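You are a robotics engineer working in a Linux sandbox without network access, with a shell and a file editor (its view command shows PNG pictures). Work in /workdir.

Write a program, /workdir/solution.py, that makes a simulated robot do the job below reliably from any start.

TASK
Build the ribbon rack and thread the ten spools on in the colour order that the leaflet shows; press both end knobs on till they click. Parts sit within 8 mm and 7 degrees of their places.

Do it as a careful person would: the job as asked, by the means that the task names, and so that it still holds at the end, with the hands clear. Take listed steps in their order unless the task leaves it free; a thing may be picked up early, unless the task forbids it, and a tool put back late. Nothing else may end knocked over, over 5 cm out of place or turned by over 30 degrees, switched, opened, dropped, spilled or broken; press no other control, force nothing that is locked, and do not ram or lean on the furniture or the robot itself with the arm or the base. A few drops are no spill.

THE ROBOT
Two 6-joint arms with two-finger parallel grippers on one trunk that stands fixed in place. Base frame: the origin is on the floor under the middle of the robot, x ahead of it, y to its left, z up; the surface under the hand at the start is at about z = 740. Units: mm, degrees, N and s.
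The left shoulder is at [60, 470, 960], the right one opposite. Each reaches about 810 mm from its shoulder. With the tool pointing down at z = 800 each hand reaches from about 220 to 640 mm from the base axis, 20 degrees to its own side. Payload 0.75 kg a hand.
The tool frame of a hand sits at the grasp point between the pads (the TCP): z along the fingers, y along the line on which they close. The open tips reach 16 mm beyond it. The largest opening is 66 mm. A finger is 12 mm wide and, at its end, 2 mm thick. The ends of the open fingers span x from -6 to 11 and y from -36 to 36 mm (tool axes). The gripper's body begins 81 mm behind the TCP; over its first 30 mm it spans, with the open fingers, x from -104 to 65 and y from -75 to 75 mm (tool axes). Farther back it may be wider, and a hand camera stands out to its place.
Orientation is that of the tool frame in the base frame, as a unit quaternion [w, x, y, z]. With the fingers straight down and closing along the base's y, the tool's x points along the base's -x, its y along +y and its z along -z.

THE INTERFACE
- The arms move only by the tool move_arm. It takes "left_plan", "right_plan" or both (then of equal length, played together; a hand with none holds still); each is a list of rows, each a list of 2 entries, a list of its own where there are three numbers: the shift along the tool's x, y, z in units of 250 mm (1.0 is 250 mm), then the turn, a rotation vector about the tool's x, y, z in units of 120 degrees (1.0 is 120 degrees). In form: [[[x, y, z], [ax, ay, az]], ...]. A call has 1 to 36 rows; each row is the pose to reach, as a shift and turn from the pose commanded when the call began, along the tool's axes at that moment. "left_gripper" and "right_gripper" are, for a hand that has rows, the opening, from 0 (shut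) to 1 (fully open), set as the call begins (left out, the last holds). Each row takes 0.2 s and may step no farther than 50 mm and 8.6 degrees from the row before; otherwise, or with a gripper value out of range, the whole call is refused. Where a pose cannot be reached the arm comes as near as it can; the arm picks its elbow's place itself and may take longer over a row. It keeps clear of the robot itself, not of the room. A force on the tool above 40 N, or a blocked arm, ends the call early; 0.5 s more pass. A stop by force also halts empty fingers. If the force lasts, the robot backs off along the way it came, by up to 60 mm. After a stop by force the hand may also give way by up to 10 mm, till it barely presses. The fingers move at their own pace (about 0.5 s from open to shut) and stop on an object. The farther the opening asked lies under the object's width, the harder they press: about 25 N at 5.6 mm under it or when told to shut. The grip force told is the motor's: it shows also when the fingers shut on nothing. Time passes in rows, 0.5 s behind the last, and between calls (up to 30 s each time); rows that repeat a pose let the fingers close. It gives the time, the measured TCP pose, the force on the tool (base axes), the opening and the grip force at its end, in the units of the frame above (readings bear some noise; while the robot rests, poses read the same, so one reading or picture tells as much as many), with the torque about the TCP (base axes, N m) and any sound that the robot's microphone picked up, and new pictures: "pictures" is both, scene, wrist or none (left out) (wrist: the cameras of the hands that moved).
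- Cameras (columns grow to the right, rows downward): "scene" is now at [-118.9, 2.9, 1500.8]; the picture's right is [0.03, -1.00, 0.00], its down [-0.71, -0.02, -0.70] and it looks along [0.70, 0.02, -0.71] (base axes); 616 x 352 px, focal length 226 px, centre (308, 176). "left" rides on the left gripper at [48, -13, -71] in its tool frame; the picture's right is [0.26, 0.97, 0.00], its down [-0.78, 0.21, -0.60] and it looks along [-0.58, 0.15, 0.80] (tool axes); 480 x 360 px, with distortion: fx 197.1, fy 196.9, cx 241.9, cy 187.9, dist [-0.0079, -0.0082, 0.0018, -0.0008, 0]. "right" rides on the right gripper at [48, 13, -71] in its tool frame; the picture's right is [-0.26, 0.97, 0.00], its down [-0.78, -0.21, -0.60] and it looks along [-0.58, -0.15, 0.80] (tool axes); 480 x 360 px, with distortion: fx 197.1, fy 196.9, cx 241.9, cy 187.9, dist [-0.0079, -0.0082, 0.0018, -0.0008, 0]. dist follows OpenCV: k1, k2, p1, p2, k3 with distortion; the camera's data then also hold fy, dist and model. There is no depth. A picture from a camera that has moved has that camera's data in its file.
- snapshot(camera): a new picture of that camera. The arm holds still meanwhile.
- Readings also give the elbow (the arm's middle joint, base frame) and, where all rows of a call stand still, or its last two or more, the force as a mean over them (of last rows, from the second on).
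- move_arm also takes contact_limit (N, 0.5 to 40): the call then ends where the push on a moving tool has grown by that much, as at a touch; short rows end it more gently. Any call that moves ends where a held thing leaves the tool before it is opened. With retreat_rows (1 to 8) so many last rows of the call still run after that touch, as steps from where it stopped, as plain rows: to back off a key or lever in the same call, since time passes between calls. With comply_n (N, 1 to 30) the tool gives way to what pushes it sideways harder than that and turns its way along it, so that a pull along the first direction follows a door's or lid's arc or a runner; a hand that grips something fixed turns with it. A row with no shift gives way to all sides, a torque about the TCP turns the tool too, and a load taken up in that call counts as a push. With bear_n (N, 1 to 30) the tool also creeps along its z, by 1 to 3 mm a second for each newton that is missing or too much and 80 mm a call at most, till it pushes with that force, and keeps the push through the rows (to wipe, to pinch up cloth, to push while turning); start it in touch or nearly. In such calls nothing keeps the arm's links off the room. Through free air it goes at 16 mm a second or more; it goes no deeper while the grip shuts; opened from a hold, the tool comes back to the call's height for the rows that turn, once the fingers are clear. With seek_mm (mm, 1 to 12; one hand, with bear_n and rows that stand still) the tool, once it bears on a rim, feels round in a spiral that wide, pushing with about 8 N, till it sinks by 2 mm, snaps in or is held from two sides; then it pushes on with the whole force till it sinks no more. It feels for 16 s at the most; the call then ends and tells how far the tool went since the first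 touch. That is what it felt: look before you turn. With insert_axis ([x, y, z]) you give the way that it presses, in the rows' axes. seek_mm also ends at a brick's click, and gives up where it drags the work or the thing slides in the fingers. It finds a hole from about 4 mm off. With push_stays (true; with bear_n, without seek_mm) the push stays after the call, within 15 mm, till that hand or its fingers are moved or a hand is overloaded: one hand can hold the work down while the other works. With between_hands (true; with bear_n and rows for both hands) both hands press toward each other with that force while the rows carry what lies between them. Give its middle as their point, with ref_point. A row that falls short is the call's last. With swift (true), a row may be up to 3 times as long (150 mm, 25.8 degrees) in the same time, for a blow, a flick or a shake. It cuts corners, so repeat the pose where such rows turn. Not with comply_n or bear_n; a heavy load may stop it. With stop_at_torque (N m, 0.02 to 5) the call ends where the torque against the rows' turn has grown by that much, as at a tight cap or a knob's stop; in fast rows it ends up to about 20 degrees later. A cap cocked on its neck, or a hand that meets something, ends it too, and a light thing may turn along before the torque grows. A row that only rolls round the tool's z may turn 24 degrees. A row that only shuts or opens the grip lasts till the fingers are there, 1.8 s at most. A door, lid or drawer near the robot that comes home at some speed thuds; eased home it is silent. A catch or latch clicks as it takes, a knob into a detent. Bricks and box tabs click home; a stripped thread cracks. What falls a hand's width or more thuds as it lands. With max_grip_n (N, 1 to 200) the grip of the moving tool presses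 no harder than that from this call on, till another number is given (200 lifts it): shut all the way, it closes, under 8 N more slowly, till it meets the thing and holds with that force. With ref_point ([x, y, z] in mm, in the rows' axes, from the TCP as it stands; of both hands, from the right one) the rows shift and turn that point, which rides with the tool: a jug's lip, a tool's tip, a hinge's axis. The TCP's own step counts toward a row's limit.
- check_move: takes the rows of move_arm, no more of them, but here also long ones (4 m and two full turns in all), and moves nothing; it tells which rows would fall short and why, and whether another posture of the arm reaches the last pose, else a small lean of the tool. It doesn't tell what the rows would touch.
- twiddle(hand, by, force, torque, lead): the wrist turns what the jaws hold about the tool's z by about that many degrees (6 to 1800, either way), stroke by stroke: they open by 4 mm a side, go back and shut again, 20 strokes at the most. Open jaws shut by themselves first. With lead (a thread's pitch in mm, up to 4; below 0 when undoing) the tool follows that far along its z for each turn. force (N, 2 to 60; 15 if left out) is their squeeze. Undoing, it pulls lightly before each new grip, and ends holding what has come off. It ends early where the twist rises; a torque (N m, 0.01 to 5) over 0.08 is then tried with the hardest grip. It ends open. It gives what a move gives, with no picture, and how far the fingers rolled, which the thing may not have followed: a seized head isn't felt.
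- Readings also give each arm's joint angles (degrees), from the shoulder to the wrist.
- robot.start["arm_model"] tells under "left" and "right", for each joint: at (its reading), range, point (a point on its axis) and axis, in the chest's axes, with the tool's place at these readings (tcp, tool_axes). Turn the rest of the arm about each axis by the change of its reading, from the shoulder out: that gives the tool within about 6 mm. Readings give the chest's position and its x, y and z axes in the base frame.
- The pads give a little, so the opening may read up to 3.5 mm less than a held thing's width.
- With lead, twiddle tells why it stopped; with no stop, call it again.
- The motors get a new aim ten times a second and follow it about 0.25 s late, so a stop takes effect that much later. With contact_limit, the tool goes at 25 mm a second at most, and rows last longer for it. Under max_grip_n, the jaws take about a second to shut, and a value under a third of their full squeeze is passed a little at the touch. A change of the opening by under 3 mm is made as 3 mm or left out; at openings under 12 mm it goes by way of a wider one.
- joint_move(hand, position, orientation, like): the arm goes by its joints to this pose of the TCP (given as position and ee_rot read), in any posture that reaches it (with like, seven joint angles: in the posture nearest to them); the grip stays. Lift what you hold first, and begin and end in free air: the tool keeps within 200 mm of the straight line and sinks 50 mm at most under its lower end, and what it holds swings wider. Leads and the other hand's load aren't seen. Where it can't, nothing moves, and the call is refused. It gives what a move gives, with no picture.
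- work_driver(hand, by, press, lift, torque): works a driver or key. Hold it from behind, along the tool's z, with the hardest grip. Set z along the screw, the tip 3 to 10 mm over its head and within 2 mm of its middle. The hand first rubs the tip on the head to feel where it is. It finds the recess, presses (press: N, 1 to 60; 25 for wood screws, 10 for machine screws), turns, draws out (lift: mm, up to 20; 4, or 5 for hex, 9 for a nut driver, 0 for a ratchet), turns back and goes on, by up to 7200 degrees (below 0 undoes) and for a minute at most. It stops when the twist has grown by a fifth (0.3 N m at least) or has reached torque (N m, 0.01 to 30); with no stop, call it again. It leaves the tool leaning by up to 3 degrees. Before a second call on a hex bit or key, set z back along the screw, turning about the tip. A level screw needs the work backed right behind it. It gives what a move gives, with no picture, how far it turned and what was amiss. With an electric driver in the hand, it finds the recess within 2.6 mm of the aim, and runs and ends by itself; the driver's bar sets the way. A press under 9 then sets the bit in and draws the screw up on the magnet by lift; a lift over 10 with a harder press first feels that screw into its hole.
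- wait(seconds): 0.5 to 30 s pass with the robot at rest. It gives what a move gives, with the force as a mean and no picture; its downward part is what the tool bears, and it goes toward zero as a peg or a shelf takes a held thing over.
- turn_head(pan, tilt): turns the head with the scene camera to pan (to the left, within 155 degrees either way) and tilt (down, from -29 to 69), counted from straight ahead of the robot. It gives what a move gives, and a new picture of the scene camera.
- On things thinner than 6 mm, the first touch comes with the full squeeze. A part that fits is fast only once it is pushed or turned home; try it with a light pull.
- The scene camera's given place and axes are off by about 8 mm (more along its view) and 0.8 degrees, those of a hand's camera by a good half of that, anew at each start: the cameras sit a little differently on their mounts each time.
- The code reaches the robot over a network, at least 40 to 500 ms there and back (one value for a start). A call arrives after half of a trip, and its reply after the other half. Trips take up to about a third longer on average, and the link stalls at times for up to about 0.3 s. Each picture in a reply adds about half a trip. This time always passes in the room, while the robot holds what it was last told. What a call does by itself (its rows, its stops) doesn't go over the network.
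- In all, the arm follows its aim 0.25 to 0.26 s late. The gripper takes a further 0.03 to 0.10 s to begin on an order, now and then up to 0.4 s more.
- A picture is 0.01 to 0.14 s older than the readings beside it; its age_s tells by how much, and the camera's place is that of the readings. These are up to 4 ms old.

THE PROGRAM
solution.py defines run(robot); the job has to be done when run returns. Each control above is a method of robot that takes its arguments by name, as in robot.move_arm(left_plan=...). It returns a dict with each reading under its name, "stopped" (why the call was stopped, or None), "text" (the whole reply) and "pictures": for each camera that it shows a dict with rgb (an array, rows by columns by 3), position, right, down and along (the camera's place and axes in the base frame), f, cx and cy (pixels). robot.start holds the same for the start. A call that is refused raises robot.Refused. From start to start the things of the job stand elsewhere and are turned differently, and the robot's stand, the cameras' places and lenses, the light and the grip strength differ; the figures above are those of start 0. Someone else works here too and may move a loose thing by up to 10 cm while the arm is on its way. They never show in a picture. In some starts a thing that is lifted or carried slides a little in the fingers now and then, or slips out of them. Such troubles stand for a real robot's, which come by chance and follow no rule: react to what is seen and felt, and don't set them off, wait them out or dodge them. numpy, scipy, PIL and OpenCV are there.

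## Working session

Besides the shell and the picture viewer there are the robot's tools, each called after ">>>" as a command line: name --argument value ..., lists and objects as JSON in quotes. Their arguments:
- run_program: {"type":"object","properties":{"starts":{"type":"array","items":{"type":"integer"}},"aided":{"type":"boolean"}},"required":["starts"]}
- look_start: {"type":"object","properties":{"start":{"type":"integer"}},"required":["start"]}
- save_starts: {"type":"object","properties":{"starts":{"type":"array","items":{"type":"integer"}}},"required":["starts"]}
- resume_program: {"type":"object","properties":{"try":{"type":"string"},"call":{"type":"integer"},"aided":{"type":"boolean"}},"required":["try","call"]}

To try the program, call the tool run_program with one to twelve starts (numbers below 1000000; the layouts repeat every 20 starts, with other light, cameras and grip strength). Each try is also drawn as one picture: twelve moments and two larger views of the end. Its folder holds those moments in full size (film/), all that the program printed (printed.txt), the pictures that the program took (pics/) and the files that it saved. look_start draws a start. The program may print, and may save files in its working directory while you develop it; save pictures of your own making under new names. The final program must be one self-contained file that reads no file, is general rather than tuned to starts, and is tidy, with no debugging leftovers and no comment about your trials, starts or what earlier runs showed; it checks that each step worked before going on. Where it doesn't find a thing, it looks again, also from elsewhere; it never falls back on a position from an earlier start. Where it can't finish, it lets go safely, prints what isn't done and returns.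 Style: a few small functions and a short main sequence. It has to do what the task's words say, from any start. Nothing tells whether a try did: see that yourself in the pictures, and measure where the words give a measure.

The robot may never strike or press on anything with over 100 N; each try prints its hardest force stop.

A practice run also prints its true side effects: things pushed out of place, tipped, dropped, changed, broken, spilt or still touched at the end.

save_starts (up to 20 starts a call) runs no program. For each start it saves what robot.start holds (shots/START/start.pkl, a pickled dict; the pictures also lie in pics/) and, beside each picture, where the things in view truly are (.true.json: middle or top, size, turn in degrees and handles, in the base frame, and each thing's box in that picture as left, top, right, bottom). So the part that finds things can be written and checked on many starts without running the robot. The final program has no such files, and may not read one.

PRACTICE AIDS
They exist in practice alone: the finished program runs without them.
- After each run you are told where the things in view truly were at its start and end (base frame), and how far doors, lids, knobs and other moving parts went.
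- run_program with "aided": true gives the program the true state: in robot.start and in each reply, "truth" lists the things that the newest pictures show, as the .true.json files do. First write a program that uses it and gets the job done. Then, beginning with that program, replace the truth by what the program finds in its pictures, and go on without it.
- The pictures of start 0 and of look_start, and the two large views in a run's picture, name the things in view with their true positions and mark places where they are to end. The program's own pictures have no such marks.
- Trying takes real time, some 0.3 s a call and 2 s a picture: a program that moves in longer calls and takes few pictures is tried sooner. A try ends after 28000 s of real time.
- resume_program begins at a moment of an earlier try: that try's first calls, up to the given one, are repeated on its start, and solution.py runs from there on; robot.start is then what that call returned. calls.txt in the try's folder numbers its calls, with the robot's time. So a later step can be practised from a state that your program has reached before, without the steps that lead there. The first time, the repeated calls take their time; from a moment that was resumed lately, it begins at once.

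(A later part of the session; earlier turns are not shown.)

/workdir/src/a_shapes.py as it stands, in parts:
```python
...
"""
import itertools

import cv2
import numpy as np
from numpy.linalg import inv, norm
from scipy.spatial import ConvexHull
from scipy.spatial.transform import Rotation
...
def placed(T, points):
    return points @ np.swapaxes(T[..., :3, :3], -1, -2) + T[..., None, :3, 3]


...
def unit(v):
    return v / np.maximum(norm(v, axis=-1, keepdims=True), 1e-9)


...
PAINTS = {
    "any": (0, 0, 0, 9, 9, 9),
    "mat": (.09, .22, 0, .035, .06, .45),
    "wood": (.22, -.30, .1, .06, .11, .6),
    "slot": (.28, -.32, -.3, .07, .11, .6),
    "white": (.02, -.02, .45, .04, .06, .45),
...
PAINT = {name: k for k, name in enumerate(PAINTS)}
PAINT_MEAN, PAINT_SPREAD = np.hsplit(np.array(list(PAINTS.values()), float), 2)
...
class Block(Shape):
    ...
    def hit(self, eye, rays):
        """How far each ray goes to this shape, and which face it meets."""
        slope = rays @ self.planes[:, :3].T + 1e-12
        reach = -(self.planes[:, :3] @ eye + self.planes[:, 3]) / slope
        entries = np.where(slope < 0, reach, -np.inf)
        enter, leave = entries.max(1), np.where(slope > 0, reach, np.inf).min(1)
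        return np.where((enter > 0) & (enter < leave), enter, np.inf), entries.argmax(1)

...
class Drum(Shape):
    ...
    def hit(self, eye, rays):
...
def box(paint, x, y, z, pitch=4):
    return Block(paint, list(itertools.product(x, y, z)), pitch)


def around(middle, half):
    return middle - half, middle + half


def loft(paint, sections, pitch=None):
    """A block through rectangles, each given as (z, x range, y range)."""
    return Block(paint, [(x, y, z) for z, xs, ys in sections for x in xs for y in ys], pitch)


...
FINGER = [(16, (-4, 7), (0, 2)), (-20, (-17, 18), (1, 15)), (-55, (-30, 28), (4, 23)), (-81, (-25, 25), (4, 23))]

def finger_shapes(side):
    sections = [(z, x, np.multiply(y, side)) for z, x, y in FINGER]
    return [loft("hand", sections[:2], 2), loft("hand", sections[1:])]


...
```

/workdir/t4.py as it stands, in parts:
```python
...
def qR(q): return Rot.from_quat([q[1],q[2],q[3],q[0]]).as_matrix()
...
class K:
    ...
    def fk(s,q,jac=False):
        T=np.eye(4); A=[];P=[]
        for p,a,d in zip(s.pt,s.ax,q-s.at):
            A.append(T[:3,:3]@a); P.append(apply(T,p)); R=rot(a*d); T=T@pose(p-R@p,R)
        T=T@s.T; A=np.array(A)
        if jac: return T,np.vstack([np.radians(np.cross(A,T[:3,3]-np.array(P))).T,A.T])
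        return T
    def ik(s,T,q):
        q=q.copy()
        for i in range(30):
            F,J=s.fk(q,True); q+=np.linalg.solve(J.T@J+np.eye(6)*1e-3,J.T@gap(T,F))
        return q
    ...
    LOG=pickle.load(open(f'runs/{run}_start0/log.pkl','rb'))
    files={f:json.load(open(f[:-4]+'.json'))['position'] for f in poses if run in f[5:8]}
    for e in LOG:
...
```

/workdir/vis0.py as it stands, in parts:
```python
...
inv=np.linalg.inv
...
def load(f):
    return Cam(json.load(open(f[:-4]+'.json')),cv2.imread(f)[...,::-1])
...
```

View /workdir/view/a.png

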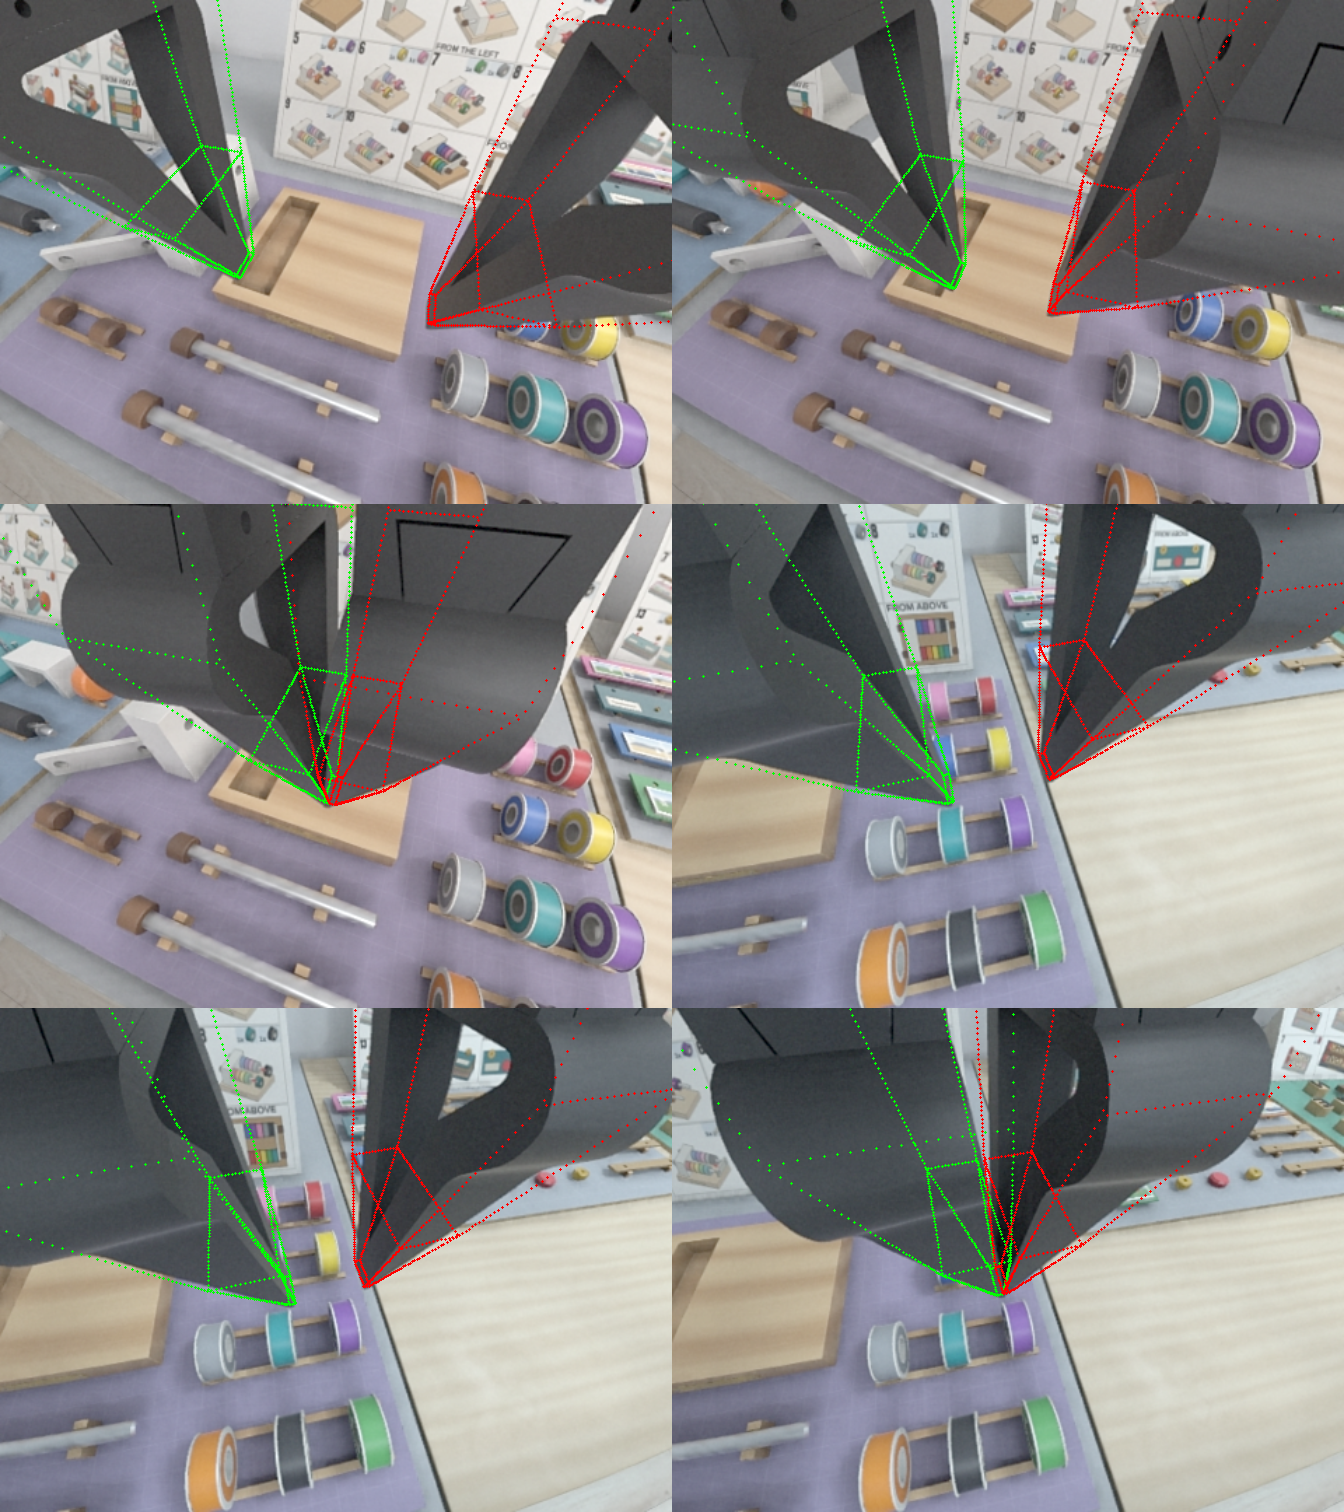

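```bash
cd /workdir && python - <<'E'
s=open('src/a_shapes.py').read()
a=s.index("def finger_shapes(side):")
s=s[:a]+'''@functools.cache
def hand_shapes(opening):
    shapes = [box("hand", (-36, 22), around(0, 75), (-110, -81), None),
              box("hand", (-38, 30), around(0, 30), (-225, -110), None),
              box("hand", (-115, -58), around(0, 22), (-148, -88), None),
              box("hand", (40, 66), around(0, 30), (-100, -76), None)]
    for side in (1, -1):
        sections = [(z, x, side * np.add(y, opening / 2)) for z, x, y in FINGER]
        shapes += [loft("hand", sections[:2]), loft("hand", sections[1:])]
    return shapes


def cast(shapes, eye, rays):
    """For each unit ray: how far it goes to the nearest shape, the paint there and a number for the face."""
    reach, paint, face = np.full(len(rays), np.inf), np.zeros(len(rays), int), np.zeros(len(rays), int)
    for shape in shapes:
        toward = shape.middle - eye
        clear = toward @ toward - shape.bound ** 2
        near = np.flatnonzero(rays @ toward > (np.sqrt(clear) if clear > 0 else -np.inf))
        if len(near):
            length, side = shape.hit(eye, rays[near])
            first = length < reach[near]
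            near = near[first]
            reach[near], paint[near], face[near] = length[first], shape.paint, side[first]
    return reach, paint, face


def skin(shapes, pitch):
    """Points on the outside of some shapes, the way that each faces and its paint."""
    corners = np.vstack([shape.corners for shape in shapes])
    low, size = corners.min(0), np.ptp(corners, axis=0)
    counts = np.maximum(np.round(size / pitch), 2)
    grid = np.array(list(itertools.product(*[(np.arange(n) + .5) / n for n in counts]))) * size + low
    found = []
    for axis, side in itertools.product(range(3), (1, -1)):
        outward = side * np.eye(3)[axis]
        eye = low + size / 2 + 1e5 * outward
        rays = unit(grid[grid[:, axis] == grid[0, axis]] - eye)
        reach, paint, _ = cast(shapes, eye, rays)
        met = np.isfinite(reach)
        area = np.prod(np.delete(size / counts, axis))
        found.append((eye + rays[met] * reach[met, None], np.tile(area * outward, (met.sum(), 1)), paint[met]))
    return [np.concatenate(column) for column in zip(*found)]
'''
s=s.replace("import itertools\n","import functools\nimport itertools\n")
open('src/a_shapes.py','w').write(s)
E
cat > src/b_belief.py <<'E'


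# ---------------------------------------------------------------- what is believed

class Frame:
    """A node of the tree. Six numbers of the filter's state correct its pose within its parent."""

    def __init__(self, name, parent, local=np.eye(4), shapes=()):
        self.name, self.parent, self.local, self.shapes = name, parent, local, shapes

    @property
    def pose(self):
        return self.parent.pose @ self.local if self.parent else self.local

    def twists(self):
        return twists(self.pose)

    def correct(self, step):
        self.local = self.local @ pose(step[:3], step[3:])

    def distance(self, points):
        """How far world points lie outside this frame's shapes."""
        points = placed(inv(self.pose), points)
        return np.min([shape.distance(points) for shape in self.shapes], axis=0)


def spread(mm, degrees):
    return np.r_[np.broadcast_to(mm, 3), np.broadcast_to(degrees, 3)].astype(float)


class Belief:
    """All frames and the covariance of their errors."""

    def __init__(self):
        self.frames, self.cov = [], np.zeros((0, 0))

    def add(self, frame, doubt):
        self.frames.append(frame)
        self.cov = block_diag(self.cov, np.diag(np.square(doubt)))
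        return frame

    def span(self, frame):
        start = 6 * self.frames.index(frame)
        return slice(start, start + 6)

    def jacobian(self, frame):
        """The world twist of a frame for each number of the state."""
        J = np.zeros((6, len(self.cov)))
        while frame:
            J[:, self.span(frame)] = frame.twists()
            frame = frame.parent
        return J

    def relative(self, frame, other):
        """The same as seen from another frame, as shifts and turns along the first one's axes."""
        return solve(twists(frame.pose), self.jacobian(frame) - self.jacobian(other))

    def correct(self, step):
        for frame, part in zip(self.frames, step.reshape(-1, 6)):
            frame.correct(part)

    def loosen(self, frame, doubt, keep=1.):
        """Adds doubt about a frame, after scaling down the doubt that there was."""
        span = self.span(frame)
        self.cov[span] *= keep
        self.cov[:, span] *= keep
        self.cov[span, span] += np.diag(np.square(doubt))

    def attach(self, frame, parent):
        """Lets a frame ride on another parent from now on."""
        change = np.eye(len(self.cov))
        change[self.span(frame)] = self.relative(frame, parent)
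        self.cov = change @ self.cov @ change.T
        frame.local, frame.parent = inv(parent.pose) @ frame.pose, parent

    def put(self, frame, T, doubt):
        frame.local = inv(frame.parent.pose) @ T if frame.parent else T
        self.loosen(frame, doubt, keep=0)

    def bodies(self):
        return [frame for frame in self.frames if frame.shapes]


def render(bodies, eye, rays):
    """Casts rays at several bodies: reach, paint and face of what each meets first."""
    nearest = cast([], eye, rays)
    for k, body in enumerate(bodies):
        T = body.pose
        reach, paint, face = cast(body.shapes, (eye - T[:3, 3]) @ T[:3, :3], rays @ T[:3, :3])
        first = reach < nearest[0]
        for whole, part in zip(nearest, (reach, paint, face + 100 * k)):
            whole[first] = part[first]
    return nearest
E
cat > src/c_vision.py <<'E'


# ---------------------------------------------------------------- pictures

def tint(rgb):
    """Colours as log(red / green), log(blue / green) and log brightness."""
    level = np.log(rgb + 6)
    return np.stack([level[..., 0] - level[..., 1], level[..., 2] - level[..., 1], level.mean(-1)], -1)


def likeness(tints, paint):
    return np.exp(-(((tints - PAINT_MEAN[paint]) / PAINT_SPREAD[paint]) ** 2).sum(-1) / 3)


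def camera_pose(shot):
    T = np.eye(4)
    T[:3, :3] = Rotation.from_matrix(np.transpose([shot["right"], shot["down"], shot["along"]])).as_matrix()
    T[:3, 3] = shot["position"]
    return T


class Picture:
    """One picture with its lens. `camera` is a frame, which carries the camera's colour cast."""
    STEP = 3

    def __init__(self, shot, camera):
        self.camera, self.rgb = camera, shot["rgb"].astype(np.float32)
        self.size = np.array(self.rgb.shape[1::-1])
        self.focal = np.array([shot["f"], shot.get("fy", shot["f"])])
        self.centre = np.array([shot["cx"], shot["cy"]]) - .5
        self.dist = np.array(shot.get("dist", np.zeros(5)), float)
        self.pose, self.cast = camera.pose, camera.cast

    def project(self, points):
        """The pixels of world points; those behind the camera fall outside the picture."""
        seen = (points - self.pose[:3, 3]) @ self.pose[:3, :3]
        x, y = np.moveaxis(np.clip(seen[..., :2] / np.maximum(seen[..., 2:], 1e-6), -2, 2), -1, 0)
        k1, k2, p1, p2, k3 = self.dist
        r = np.minimum(x * x + y * y, 3)
        radial = 1 + r * (k1 + r * (k2 + r * k3))
        return self.centre + self.focal * np.stack([x * radial + 2 * p1 * x * y + p2 * (r + 2 * x * x),
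                                                    y * radial + 2 * p2 * x * y + p1 * (r + 2 * y * y)], -1)

    def inside(self, pixels, border=3):
        return ((pixels > border) & (pixels < self.size - 1 - border)).all(-1)

    def colours(self, pixels):
        return cv2.remap(self.rgb, pixels.astype(np.float32), None, cv2.INTER_LINEAR,
                         borderMode=cv2.BORDER_REPLICATE)

    def coarse(self):
        """A thinned grid of pixels: their rays in the world and their tints."""
        pixels = np.stack(np.meshgrid(*[np.arange(1., n, self.STEP) for n in self.size]), -1)
        flat = cv2.undistortPoints(((pixels - self.centre) / self.focal).reshape(-1, 1, 2), np.eye(3), self.dist)
        rays = unit(np.c_[flat[:, 0], np.ones(len(flat))]) @ self.pose[:3, :3].T
        return rays, tint(cv2.blur(self.rgb, (self.STEP, self.STEP))[1::self.STEP, 1::self.STEP])

    def balance(self, bodies):
        """Takes the colour cast from the mat, where enough of it shows."""
        rays, tints = self.coarse()
        paint = render(bodies, self.pose[:3, 3], rays[::7])[1]
        mat = tints.reshape(-1, 3)[::7][paint == PAINT["mat"]]
        if len(mat) > 30:
            self.cast = self.camera.cast = np.median(mat, axis=0) - PAINT_MEAN[PAINT["mat"]]


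class Evidence:
    """What a picture says for poses of one body: colours that nothing else explains, and outlines."""

    def __init__(self, picture, body, others):
        self.picture, self.body = picture, body
        rays, tints = picture.coarse()
        tints = tints - picture.cast
        depth, paint, _ = (a.reshape(tints.shape[:2]) for a in render(others, picture.pose[:3, 3], rays))
        explained = np.where(paint == PAINT["any"], .3, likeness(tints, paint))
        self.depth, self.gain = depth, np.zeros((len(PAINTS),) + depth.shape)
        for own in np.unique(body.skin[2]):
            self.gain[own] = cv2.GaussianBlur(likeness(tints, own) - explained, (0, 0), .6)
        smooth = cv2.GaussianBlur(np.log(picture.rgb + 20), (0, 0), .8)
        slope = cv2.Sobel(smooth, -1, 1, 0) + 1j * cv2.Sobel(smooth, -1, 0, 1)
        grain = (slope ** 2).sum(-1) / ((abs(slope) ** 2).sum(-1) + .05)
        self.grain = cv2.GaussianBlur(grain.real, (0, 0), 1) + 1j * cv2.GaussianBlur(grain.imag, (0, 0), 1)

    def sample(self, points):
        """Pixels of points, their cells in the thinned grid, and whether they are in sight."""
        exact = self.picture.project(points)
        pixels = np.clip(exact, 0, self.picture.size - 2)
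        cells = tuple(np.moveaxis((pixels[..., ::-1] + .5) // Picture.STEP, -1, 0).astype(int))
        near = norm(points - self.picture.pose[:3, 3], axis=-1) < self.depth[cells] + 10
        return pixels, cells, near & self.picture.inside(exact)

    def colour(self, poses):
        """The gain in colour and the area in sight, both as shares of the area that faces the camera."""
        points, normals, paints = self.body.skin
        points = placed(poses, points)
        toward = self.picture.pose[:3, 3] - points
        area = np.maximum(np.sum(unit(toward) @ poses[:, :3, :3] * normals, -1), 0)
        area /= area.sum(-1, keepdims=True) + 1e-9
        _, cells, seen = self.sample(points)
        return (area * seen * self.gain[(paints,) + cells]).sum(-1), (area * seen).sum(-1)

    def outline(self, poses):
        """How well the picture's edges run along those of the body, from -1 to 1."""
        eye = placed(inv(poses[len(poses) // 2]), self.picture.pose[None, :3, 3])[0]
        points, tangents = (np.vstack(a) for a in zip(*[shape.edges(eye) for shape in self.body.shapes]))
        some = np.linspace(0, len(points) - 1, len(self.body.skin[0]) // 2).astype(int)
        pixels, _, seen = self.sample(placed(poses, points[some]))
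        run = unit(self.picture.project(placed(poses, points[some] + tangents[some] / 10)) - pixels) @ (1, 1j)
        grain = self.grain[tuple(np.moveaxis(pixels[..., ::-1] + .5, -1, 0).astype(int))]
        return (-(grain * run.conj() ** 2).real * seen).mean(-1)

    def score(self, poses):
        return self.colour(poses)[0] + self.outline(poses)


def climb(score, cov, count=200, rounds=9):
    """The step that scores best within a Gaussian doubt, by the cross-entropy method."""
    random = np.random.default_rng(0)
    values, vectors = np.linalg.eigh(cov)
    scale = vectors * np.sqrt(np.maximum(values, 0))
    mean, shape = np.zeros(len(cov)), 1.5 * np.eye(len(cov))
    for _ in range(rounds):
        draws = random.multivariate_normal(mean, shape, count)
        merit = score(draws @ scale.T) - .003 * (draws ** 2).sum(1)
        best = draws[np.argsort(-merit)[:count // 8]]
        mean, shape = best.mean(0), .8 * np.cov(best.T) + .2 * shape
    return scale @ mean


# ---------------------------------------------------------------- fitting edges

class Edges:
    """The samples of model edges that a picture should show, and the picture's edge beside each."""
    CREASED = [PAINT["white"], PAINT["wood"]]

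    def __init__(self, picture, bodies, wanted):
        self.picture, eye = picture, picture.pose[:3, 3]
        found = []
        for k, body in enumerate(wanted):
            T = body.pose
            points, tangents = (np.vstack(a) for a in zip(*[s.edges((eye - T[:3, 3]) @ T[:3, :3]) for s in body.shapes]))
            found.append((np.full(len(points), k), points, placed(T, points), tangents @ T[:3, :3].T))
        owner, local, points, tangents = (np.concatenate(column) for column in zip(*found))
        rays = unit(points - eye)
        across = np.cross(rays, tangents)
        keep = picture.inside(picture.project(points), 5) & (norm(across, axis=1) > .3)
        owner, local, points, rays, across = owner[keep], local[keep], points[keep], rays[keep], unit(across[keep])
        beside = unit(rays + np.array([-1.4, -.15, .15, 1.4])[:, None, None] * across / picture.focal[0])
        reach, paint, face = (a.reshape(4, -1) for a in render(bodies, eye, beside.reshape(-1, 3)))
        keep = (reach[1:3].max(0) > norm(points - eye, axis=1) - .6) & (paint != PAINT["hand"]).all(0)
        keep &= (paint[0] == paint[1]) & (paint[2] == paint[3])
        keep &= (paint[0] != paint[3]) | (face[0] != face[3]) & np.isin(paint[0], self.CREASED)
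        self.owner, self.local, self.paints = owner[keep], local[keep], paint[::3, keep, None]
        self.pixels = picture.project(points[keep])
        run = unit(picture.project(points[keep] + tangents_of(rays[keep], across[keep]) / 10) - self.pixels)
        self.normals = run[:, ::-1] * (1, -1)
        self.points = points[keep]

    def match(self, reach):
        """Looks up to `reach` pixels to each side of each sample for an edge between the right colours."""
        offsets = np.arange(-np.ceil(reach.max()) - 2, np.ceil(reach.max()) + 2.1, .5)
        line = self.pixels[:, None] + offsets[:, None] * self.normals[:, None]
        run = self.normals[:, None, ::-1] * (1, -1)
        rgb = np.mean([self.picture.colours(line + k * run) for k in (-.8, 0, .8)], axis=0)
        tints, offsets = tint(rgb) - self.picture.cast, offsets[4:-4]
        steep = norm(rgb[:, 6:-2] - rgb[:, 2:-6], axis=2)
        before, after = self.paints
        change = tints[:, 8:] - tints[:, :-8]
        due = unit((PAINT_MEAN[after] - PAINT_MEAN[before]) * (2, 2, .35))
        known = (before != after) & (before * after != 0)
        merit = np.where(known, np.maximum((unit(change * (2, 2, .35)) * due).sum(2), 0), 1)
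        merit *= np.tanh(norm(change * (2, 2, 1), axis=2) / .4) * np.exp(-.5 * (offsets / reach[:, None]) ** 2)
        merit *= (.25 + likeness(tints[:, :-8], before)) * (.25 + likeness(tints[:, 8:], after))
        peaks = (steep[:, 1:-1] >= steep[:, :-2]) & (steep[:, 1:-1] > np.maximum(steep[:, 2:], 6))
        merit = merit[:, 1:-1] * peaks * (abs(offsets[1:-1]) <= reach[:, None])
        rows, best = np.arange(len(merit)), merit.argmax(1)
        left, top, right = (steep[rows, best + k] for k in range(3))
        shift = offsets[best + 1] + np.clip(.25 * (left - right) / np.minimum(left - 2 * top + right, -1e-6), -1, 1)
        self.found = self.pixels + shift[:, None] * self.normals
        self.weights = np.where(merit[rows, best] > .08, np.minimum(merit[rows, best], 1), 0)

    def linear(self, k, body):
        """For one body's samples: which they are, their pixels per world twist, and how far off each lies."""
        own = np.flatnonzero(self.owner == k)
        points = placed(body.pose, self.local[own])
        pixels = self.picture.project(points + np.vstack([np.zeros(3), .01 * np.eye(3)])[:, None])
        slope = 100 * ((pixels[1:] - pixels[0]) * self.normals[own]).sum(-1).T
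        return own, np.c_[slope, np.cross(points, slope)], ((self.found[own] - pixels[0]) * self.normals[own]).sum(1)


def tangents_of(rays, across):
    return np.cross(across, rays)


class Fit:
    """One update of the filter by one picture. `agreement` tells for each body how many of its edge
    samples were due in the picture and which share of them was found."""

    def __init__(self, belief, picture, wanted):
        self.belief, self.picture, self.wanted = belief, picture, wanted
        self.state = np.zeros(len(belief.cov))
        self.cov, self.agreement = belief.cov, {}

    def move(self, state):
        self.belief.correct(state - self.state)
        self.state, self.picture.pose = state, self.picture.camera.pose

    def pixel_doubt(self, body):
        """How many pixels the body may lie from where it is drawn."""
        points = placed(body.pose, body.skin[0][::9])
        points = points[self.picture.inside(self.picture.project(points), -20)]
        if not len(points):
            return 0
        J = self.belief.jacobian(body) - self.belief.jacobian(self.picture.camera)
        moves = np.concatenate([np.broadcast_to(np.eye(3), (len(points), 3, 3)), np.cross(points[:, None], np.eye(3))], 2)
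        doubt = np.sqrt(np.einsum("nij,jk,nik->n", moves, J @ self.cov @ J.T, moves))
        return np.median(doubt / norm(points - self.picture.pose[:3, 3], axis=1)) * self.picture.focal[0]

    def search(self, body):
        """Brings a body near its place in the picture by its colours."""
        others = [b for b in self.belief.bodies() if b is not body and self.pixel_doubt_of(b) < 12]
        evidence = Evidence(self.picture, body, others)
        J = self.belief.relative(body, self.picture.camera)
        cov = J @ self.cov @ J.T
        step = climb(lambda steps: evidence.score(body.pose @ pose(steps[:, :3], steps[:, 3:])), cov)
        gain = self.cov @ J.T @ inv(cov + 1e-6 * np.eye(6))
        self.move(self.state + gain @ step)
        self.cov = self.cov - gain @ J @ self.cov * (1 - min(1, (3 / self.pixel_doubt(body)) ** 2))

    def pixel_doubt_of(self, body):
        return self.pixel_doubt(body) if body in self.wanted else 0

    def solve(self, edges, scale, ignored=()):
        """One Gauss-Newton step toward the matched edges; returns the covariance that they leave."""
        prior = self.belief.cov
        information, pull = np.zeros_like(prior), np.zeros(len(prior))
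        camera = self.belief.jacobian(self.picture.camera)
        for k, body in enumerate(self.wanted):
            own, rows, miss = edges.linear(k, body)
            weights = edges.weights[own] / (1 + (miss / scale[own]) ** 2) ** 1.5
            self.agreement[body] = len(own), np.sum((edges.weights[own] > 0) & (abs(miss) < 1)) / max(len(own), 1)
            if len(own) > 5 and body not in ignored:
                weights *= 4 / (1 + weights.sum() / 50)
                J = self.belief.jacobian(body) - camera
                information += J.T @ (rows.T * weights @ rows) @ J
                pull += J.T @ (rows.T @ (weights * miss))
        cov = solve(np.eye(len(prior)) + prior @ information, prior)
        self.move(cov @ (pull + information @ self.state))
        return (cov + cov.T) / 2

    def run(self):
        for body in self.wanted:
            if self.pixel_doubt(body) > 5:
                self.search(body)
        doubts = np.clip([2.5 * self.pixel_doubt(body) for body in self.wanted], 3, 9)
        for share in (1, .6, .3):
            edges = Edges(self.picture, self.belief.bodies(), self.wanted)
            if not len(edges.owner):
                return self.move(0 * self.state)
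            reach = np.maximum(share * doubts, 2)[edges.owner]
            edges.match(reach)
            for sharpness in (2, 3, 4):
                self.solve(edges, reach / sharpness)
        strays = [body for body, (_, share) in self.agreement.items() if share < .45]
        agreement = dict(self.agreement)
        self.belief.cov = self.solve(edges, reach / 3, strays)
        self.agreement, self.edges = agreement, edges
E
python - <<'E'
s=open('/workdir/src/a_shapes.py').read()
s=s.replace("from numpy.linalg import inv, norm\n","from numpy.linalg import inv, norm, solve\nfrom scipy.linalg import block_diag\n")
open('/workdir/src/a_shapes.py','w').write(s)
E
cat > t9.py <<'E'
# friction bands against posture
import sys,pickle; sys.path.insert(0,'src')
from t4 import *
for run in ('005','006'):
    LOG=pickle.load(open(f'runs/{run}_start0/log.pkl','rb'))
    last={}
    for e in LOG:
        side=e['side']; r=e['r']; k=K(S,side); q=np.array(r[side+'_joint angles'])[I]; Tm=pose(r[side+'_position'],qR(r[side+'_ee_rot']))
        qc=k.ik(pose(e['p'],e['R']),q); qm=k.ik(Tm,q)
        T,J=k.fk(qm,True); w=T[:3,3]-100*T[:3,2]; reach=np.hypot(w[0]-60,abs(w[1])-470)
        if side in last and np.abs(qc-qm).max()<4 and np.abs(qm-last[side]).max()>1: print(side[0],int(reach),np.sign(qm-last[side]).astype(int),(qc-qm).round(2))
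        last[side]=qm
E
python t9.py | sort -k1,1 -k2n
```

```text
l 240 [-1 -1 -1  1  1 -1] [ 0.13 -0.13 -1.23 -1.01  0.19 -0.16]
l 307 [ 1  1  1  1 -1  1] [ 0.27  1.17  0.09 -0.8  -0.38  0.77]
l 307 [ 1  1  1 -1 -1 -1] [ 0.07  0.48  0.1  -0.82 -0.06  0.15]
l 312 [-1 -1  1  1  1 -1] [-0.21 -0.49  0.16 -0.52  0.24 -0.24]
l 316 [ 1 -1  1 -1 -1  1] [ 0.64 -0.54  0.33 -0.77 -0.19  1.17]
l 338 [-1 -1  1  1 -1 -1] [ 0.15 -0.55  0.17 -0.54  0.16  0.04]
l 343 [-1 -1 -1 -1  1  1] [-0.12 -0.45 -1.01 -0.67  0.59  0.57]
l 346 [-1  1  1  1 -1 -1] [-0.12  0.96 -0.11 -0.82 -0.08  0.57]
l 355 [ 1 -1  1 -1 -1  1] [ 0.23 -0.61  0.25 -0.73  0.13  0.69]
l 362 [ 1 -1  1  1  1  1] [ 0.73 -0.64 -0.55 -0.98  0.04  1.23]
l 365 [ 1  1 -1 -1  1  1] [ 0.24  0.64 -0.74 -0.1   0.45  0.33]
l 387 [-1 -1  1 -1 -1 -1] [-0.37 -1.03  0.52 -0.8  -0.2   0.05]
l 405 [ 1 -1  1  1 -1 -1] [ 0.51 -1.12  0.21 -1.14 -0.21  0.88]
l 411 [ 1 -1 -1 -1  1 -1] [ 0.29 -0.95  0.18 -0.84 -0.04 -0.05]
l 440 [ 1  1 -1  1 -1 -1] [ 0.43  0.26 -0.54 -0.84  0.03 -0.22]
l 444 [ 1  1 -1 -1  1  1] [ 0.33  0.37 -0.59  0.08  0.45  0.3 ]
l 444 [-1  1  1  1 -1 -1] [-0.18  0.32  0.08 -0.94 -0.18  0.62]
l 446 [-1 -1 -1  1  1 -1] [ 0.34 -1.24 -0.24  0.03  0.29  0.35]
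l 447 [ 1  1  1 -1 -1  1] [ 0.37  0.28  0.28 -0.82 -0.14  0.46]
l 447 [ 1 -1 -1 -1  1  1] [ 0.22 -0.92  0.07  0.12  0.08  0.52]
l 448 [ 1  1  1  1 -1  1] [ 0.2   0.46  0.28  0.07 -0.01  0.39]
l 495 [-1 -1 -1 -1  1  1] [-0.34 -1.16 -0.4  -0.29  0.32 -0.07]
l 497 [-1  1  1  1 -1 -1] [-0.37  0.06  0.85 -0.37 -0.04  0.02]
l 498 [ 1  1 -1 -1  1  1] [ 0.3   0.48 -0.72 -0.29  0.4   0.52]
l 500 [ 1  1 -1 -1  1 -1] [ 0.14  0.28 -0.24  0.07 -0.13 -0.32]
l 502 [-1  1  1  1 -1  1] [ 0.12 -0.19  0.41  0.07 -0.32  0.34]
l 502 [-1 -1  1 -1  1 -1] [ 3.03 -0.05  0.25  0.26 -0.01 -1.3 ]
l 503 [ 1  1 -1  1  1  1] [ 0.1  -0.18  0.55  0.1  -0.43  0.37]
l 503 [ 1 -1  1 -1 -1  1] [ 0.08 -0.21  0.39  0.06 -0.08  0.51]
l 503 [-1  1 -1  1  1  1] [ 0.08 -0.31  0.53  0.07 -0.31  0.3 ]
l 503 [-1  1 -1  1 -1 -1] [ 0.14 -0.26  0.47 -0.11 -0.2  -0.17]
l 513 [-1 -1  1  1  1 -1] [ 0.17 -0.33  0.3  -0.45  0.42 -0.16]
l 527 [-1  1  1  1 -1 -1] [-0.09 -0.26  1.55 -0.1  -1.05 -0.17]
l 529 [-1  1  1  1 -1 -1] [ 0.04  0.02  0.69 -0.19 -0.57 -0.24]
l 553 [ 1 -1 -1 -1  1  1] [ 0.17 -1.65  0.02 -0.02 -0.16  0.06]
l 554 [ 1 -1  1 -1 -1 -1] [ 0.28 -1.79  1.03 -0.29 -0.71 -0.58]
l 562 [-1  1 -1  1  1 -1] [-0.21 -0.32  0.73 -0.14 -0.28 -0.07]
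r 413 [-1 -1  1  1 -1 -1] [-0.24 -0.32  0.28 -0.41 -0.34  0.29]
r 444 [ 1  1 -1 -1  1  1] [ 0.12  0.39 -0.53 -0.27 -0.09  0.41]
r 444 [ 1  1 -1 -1 -1 -1] [ 0.38  0.33 -0.52 -0.4  -0.36 -0.5 ]
r 489 [ 1  1 -1 -1 -1  1] [ 0.17  0.16 -0.41 -0.34  0.11  0.34]
r 491 [-1  1  1  1  1 -1] [ 0.1   0.    0.23 -0.49 -0.05 -0.22]
r 492 [ 1  1  1 -1 -1  1] [ 0.08  0.28  0.22 -0.32  0.32  0.22]
r 554 [ 1  1 -1 -1  1  1] [ 0.15  0.53 -1.11 -0.26  0.53  0.41]
```

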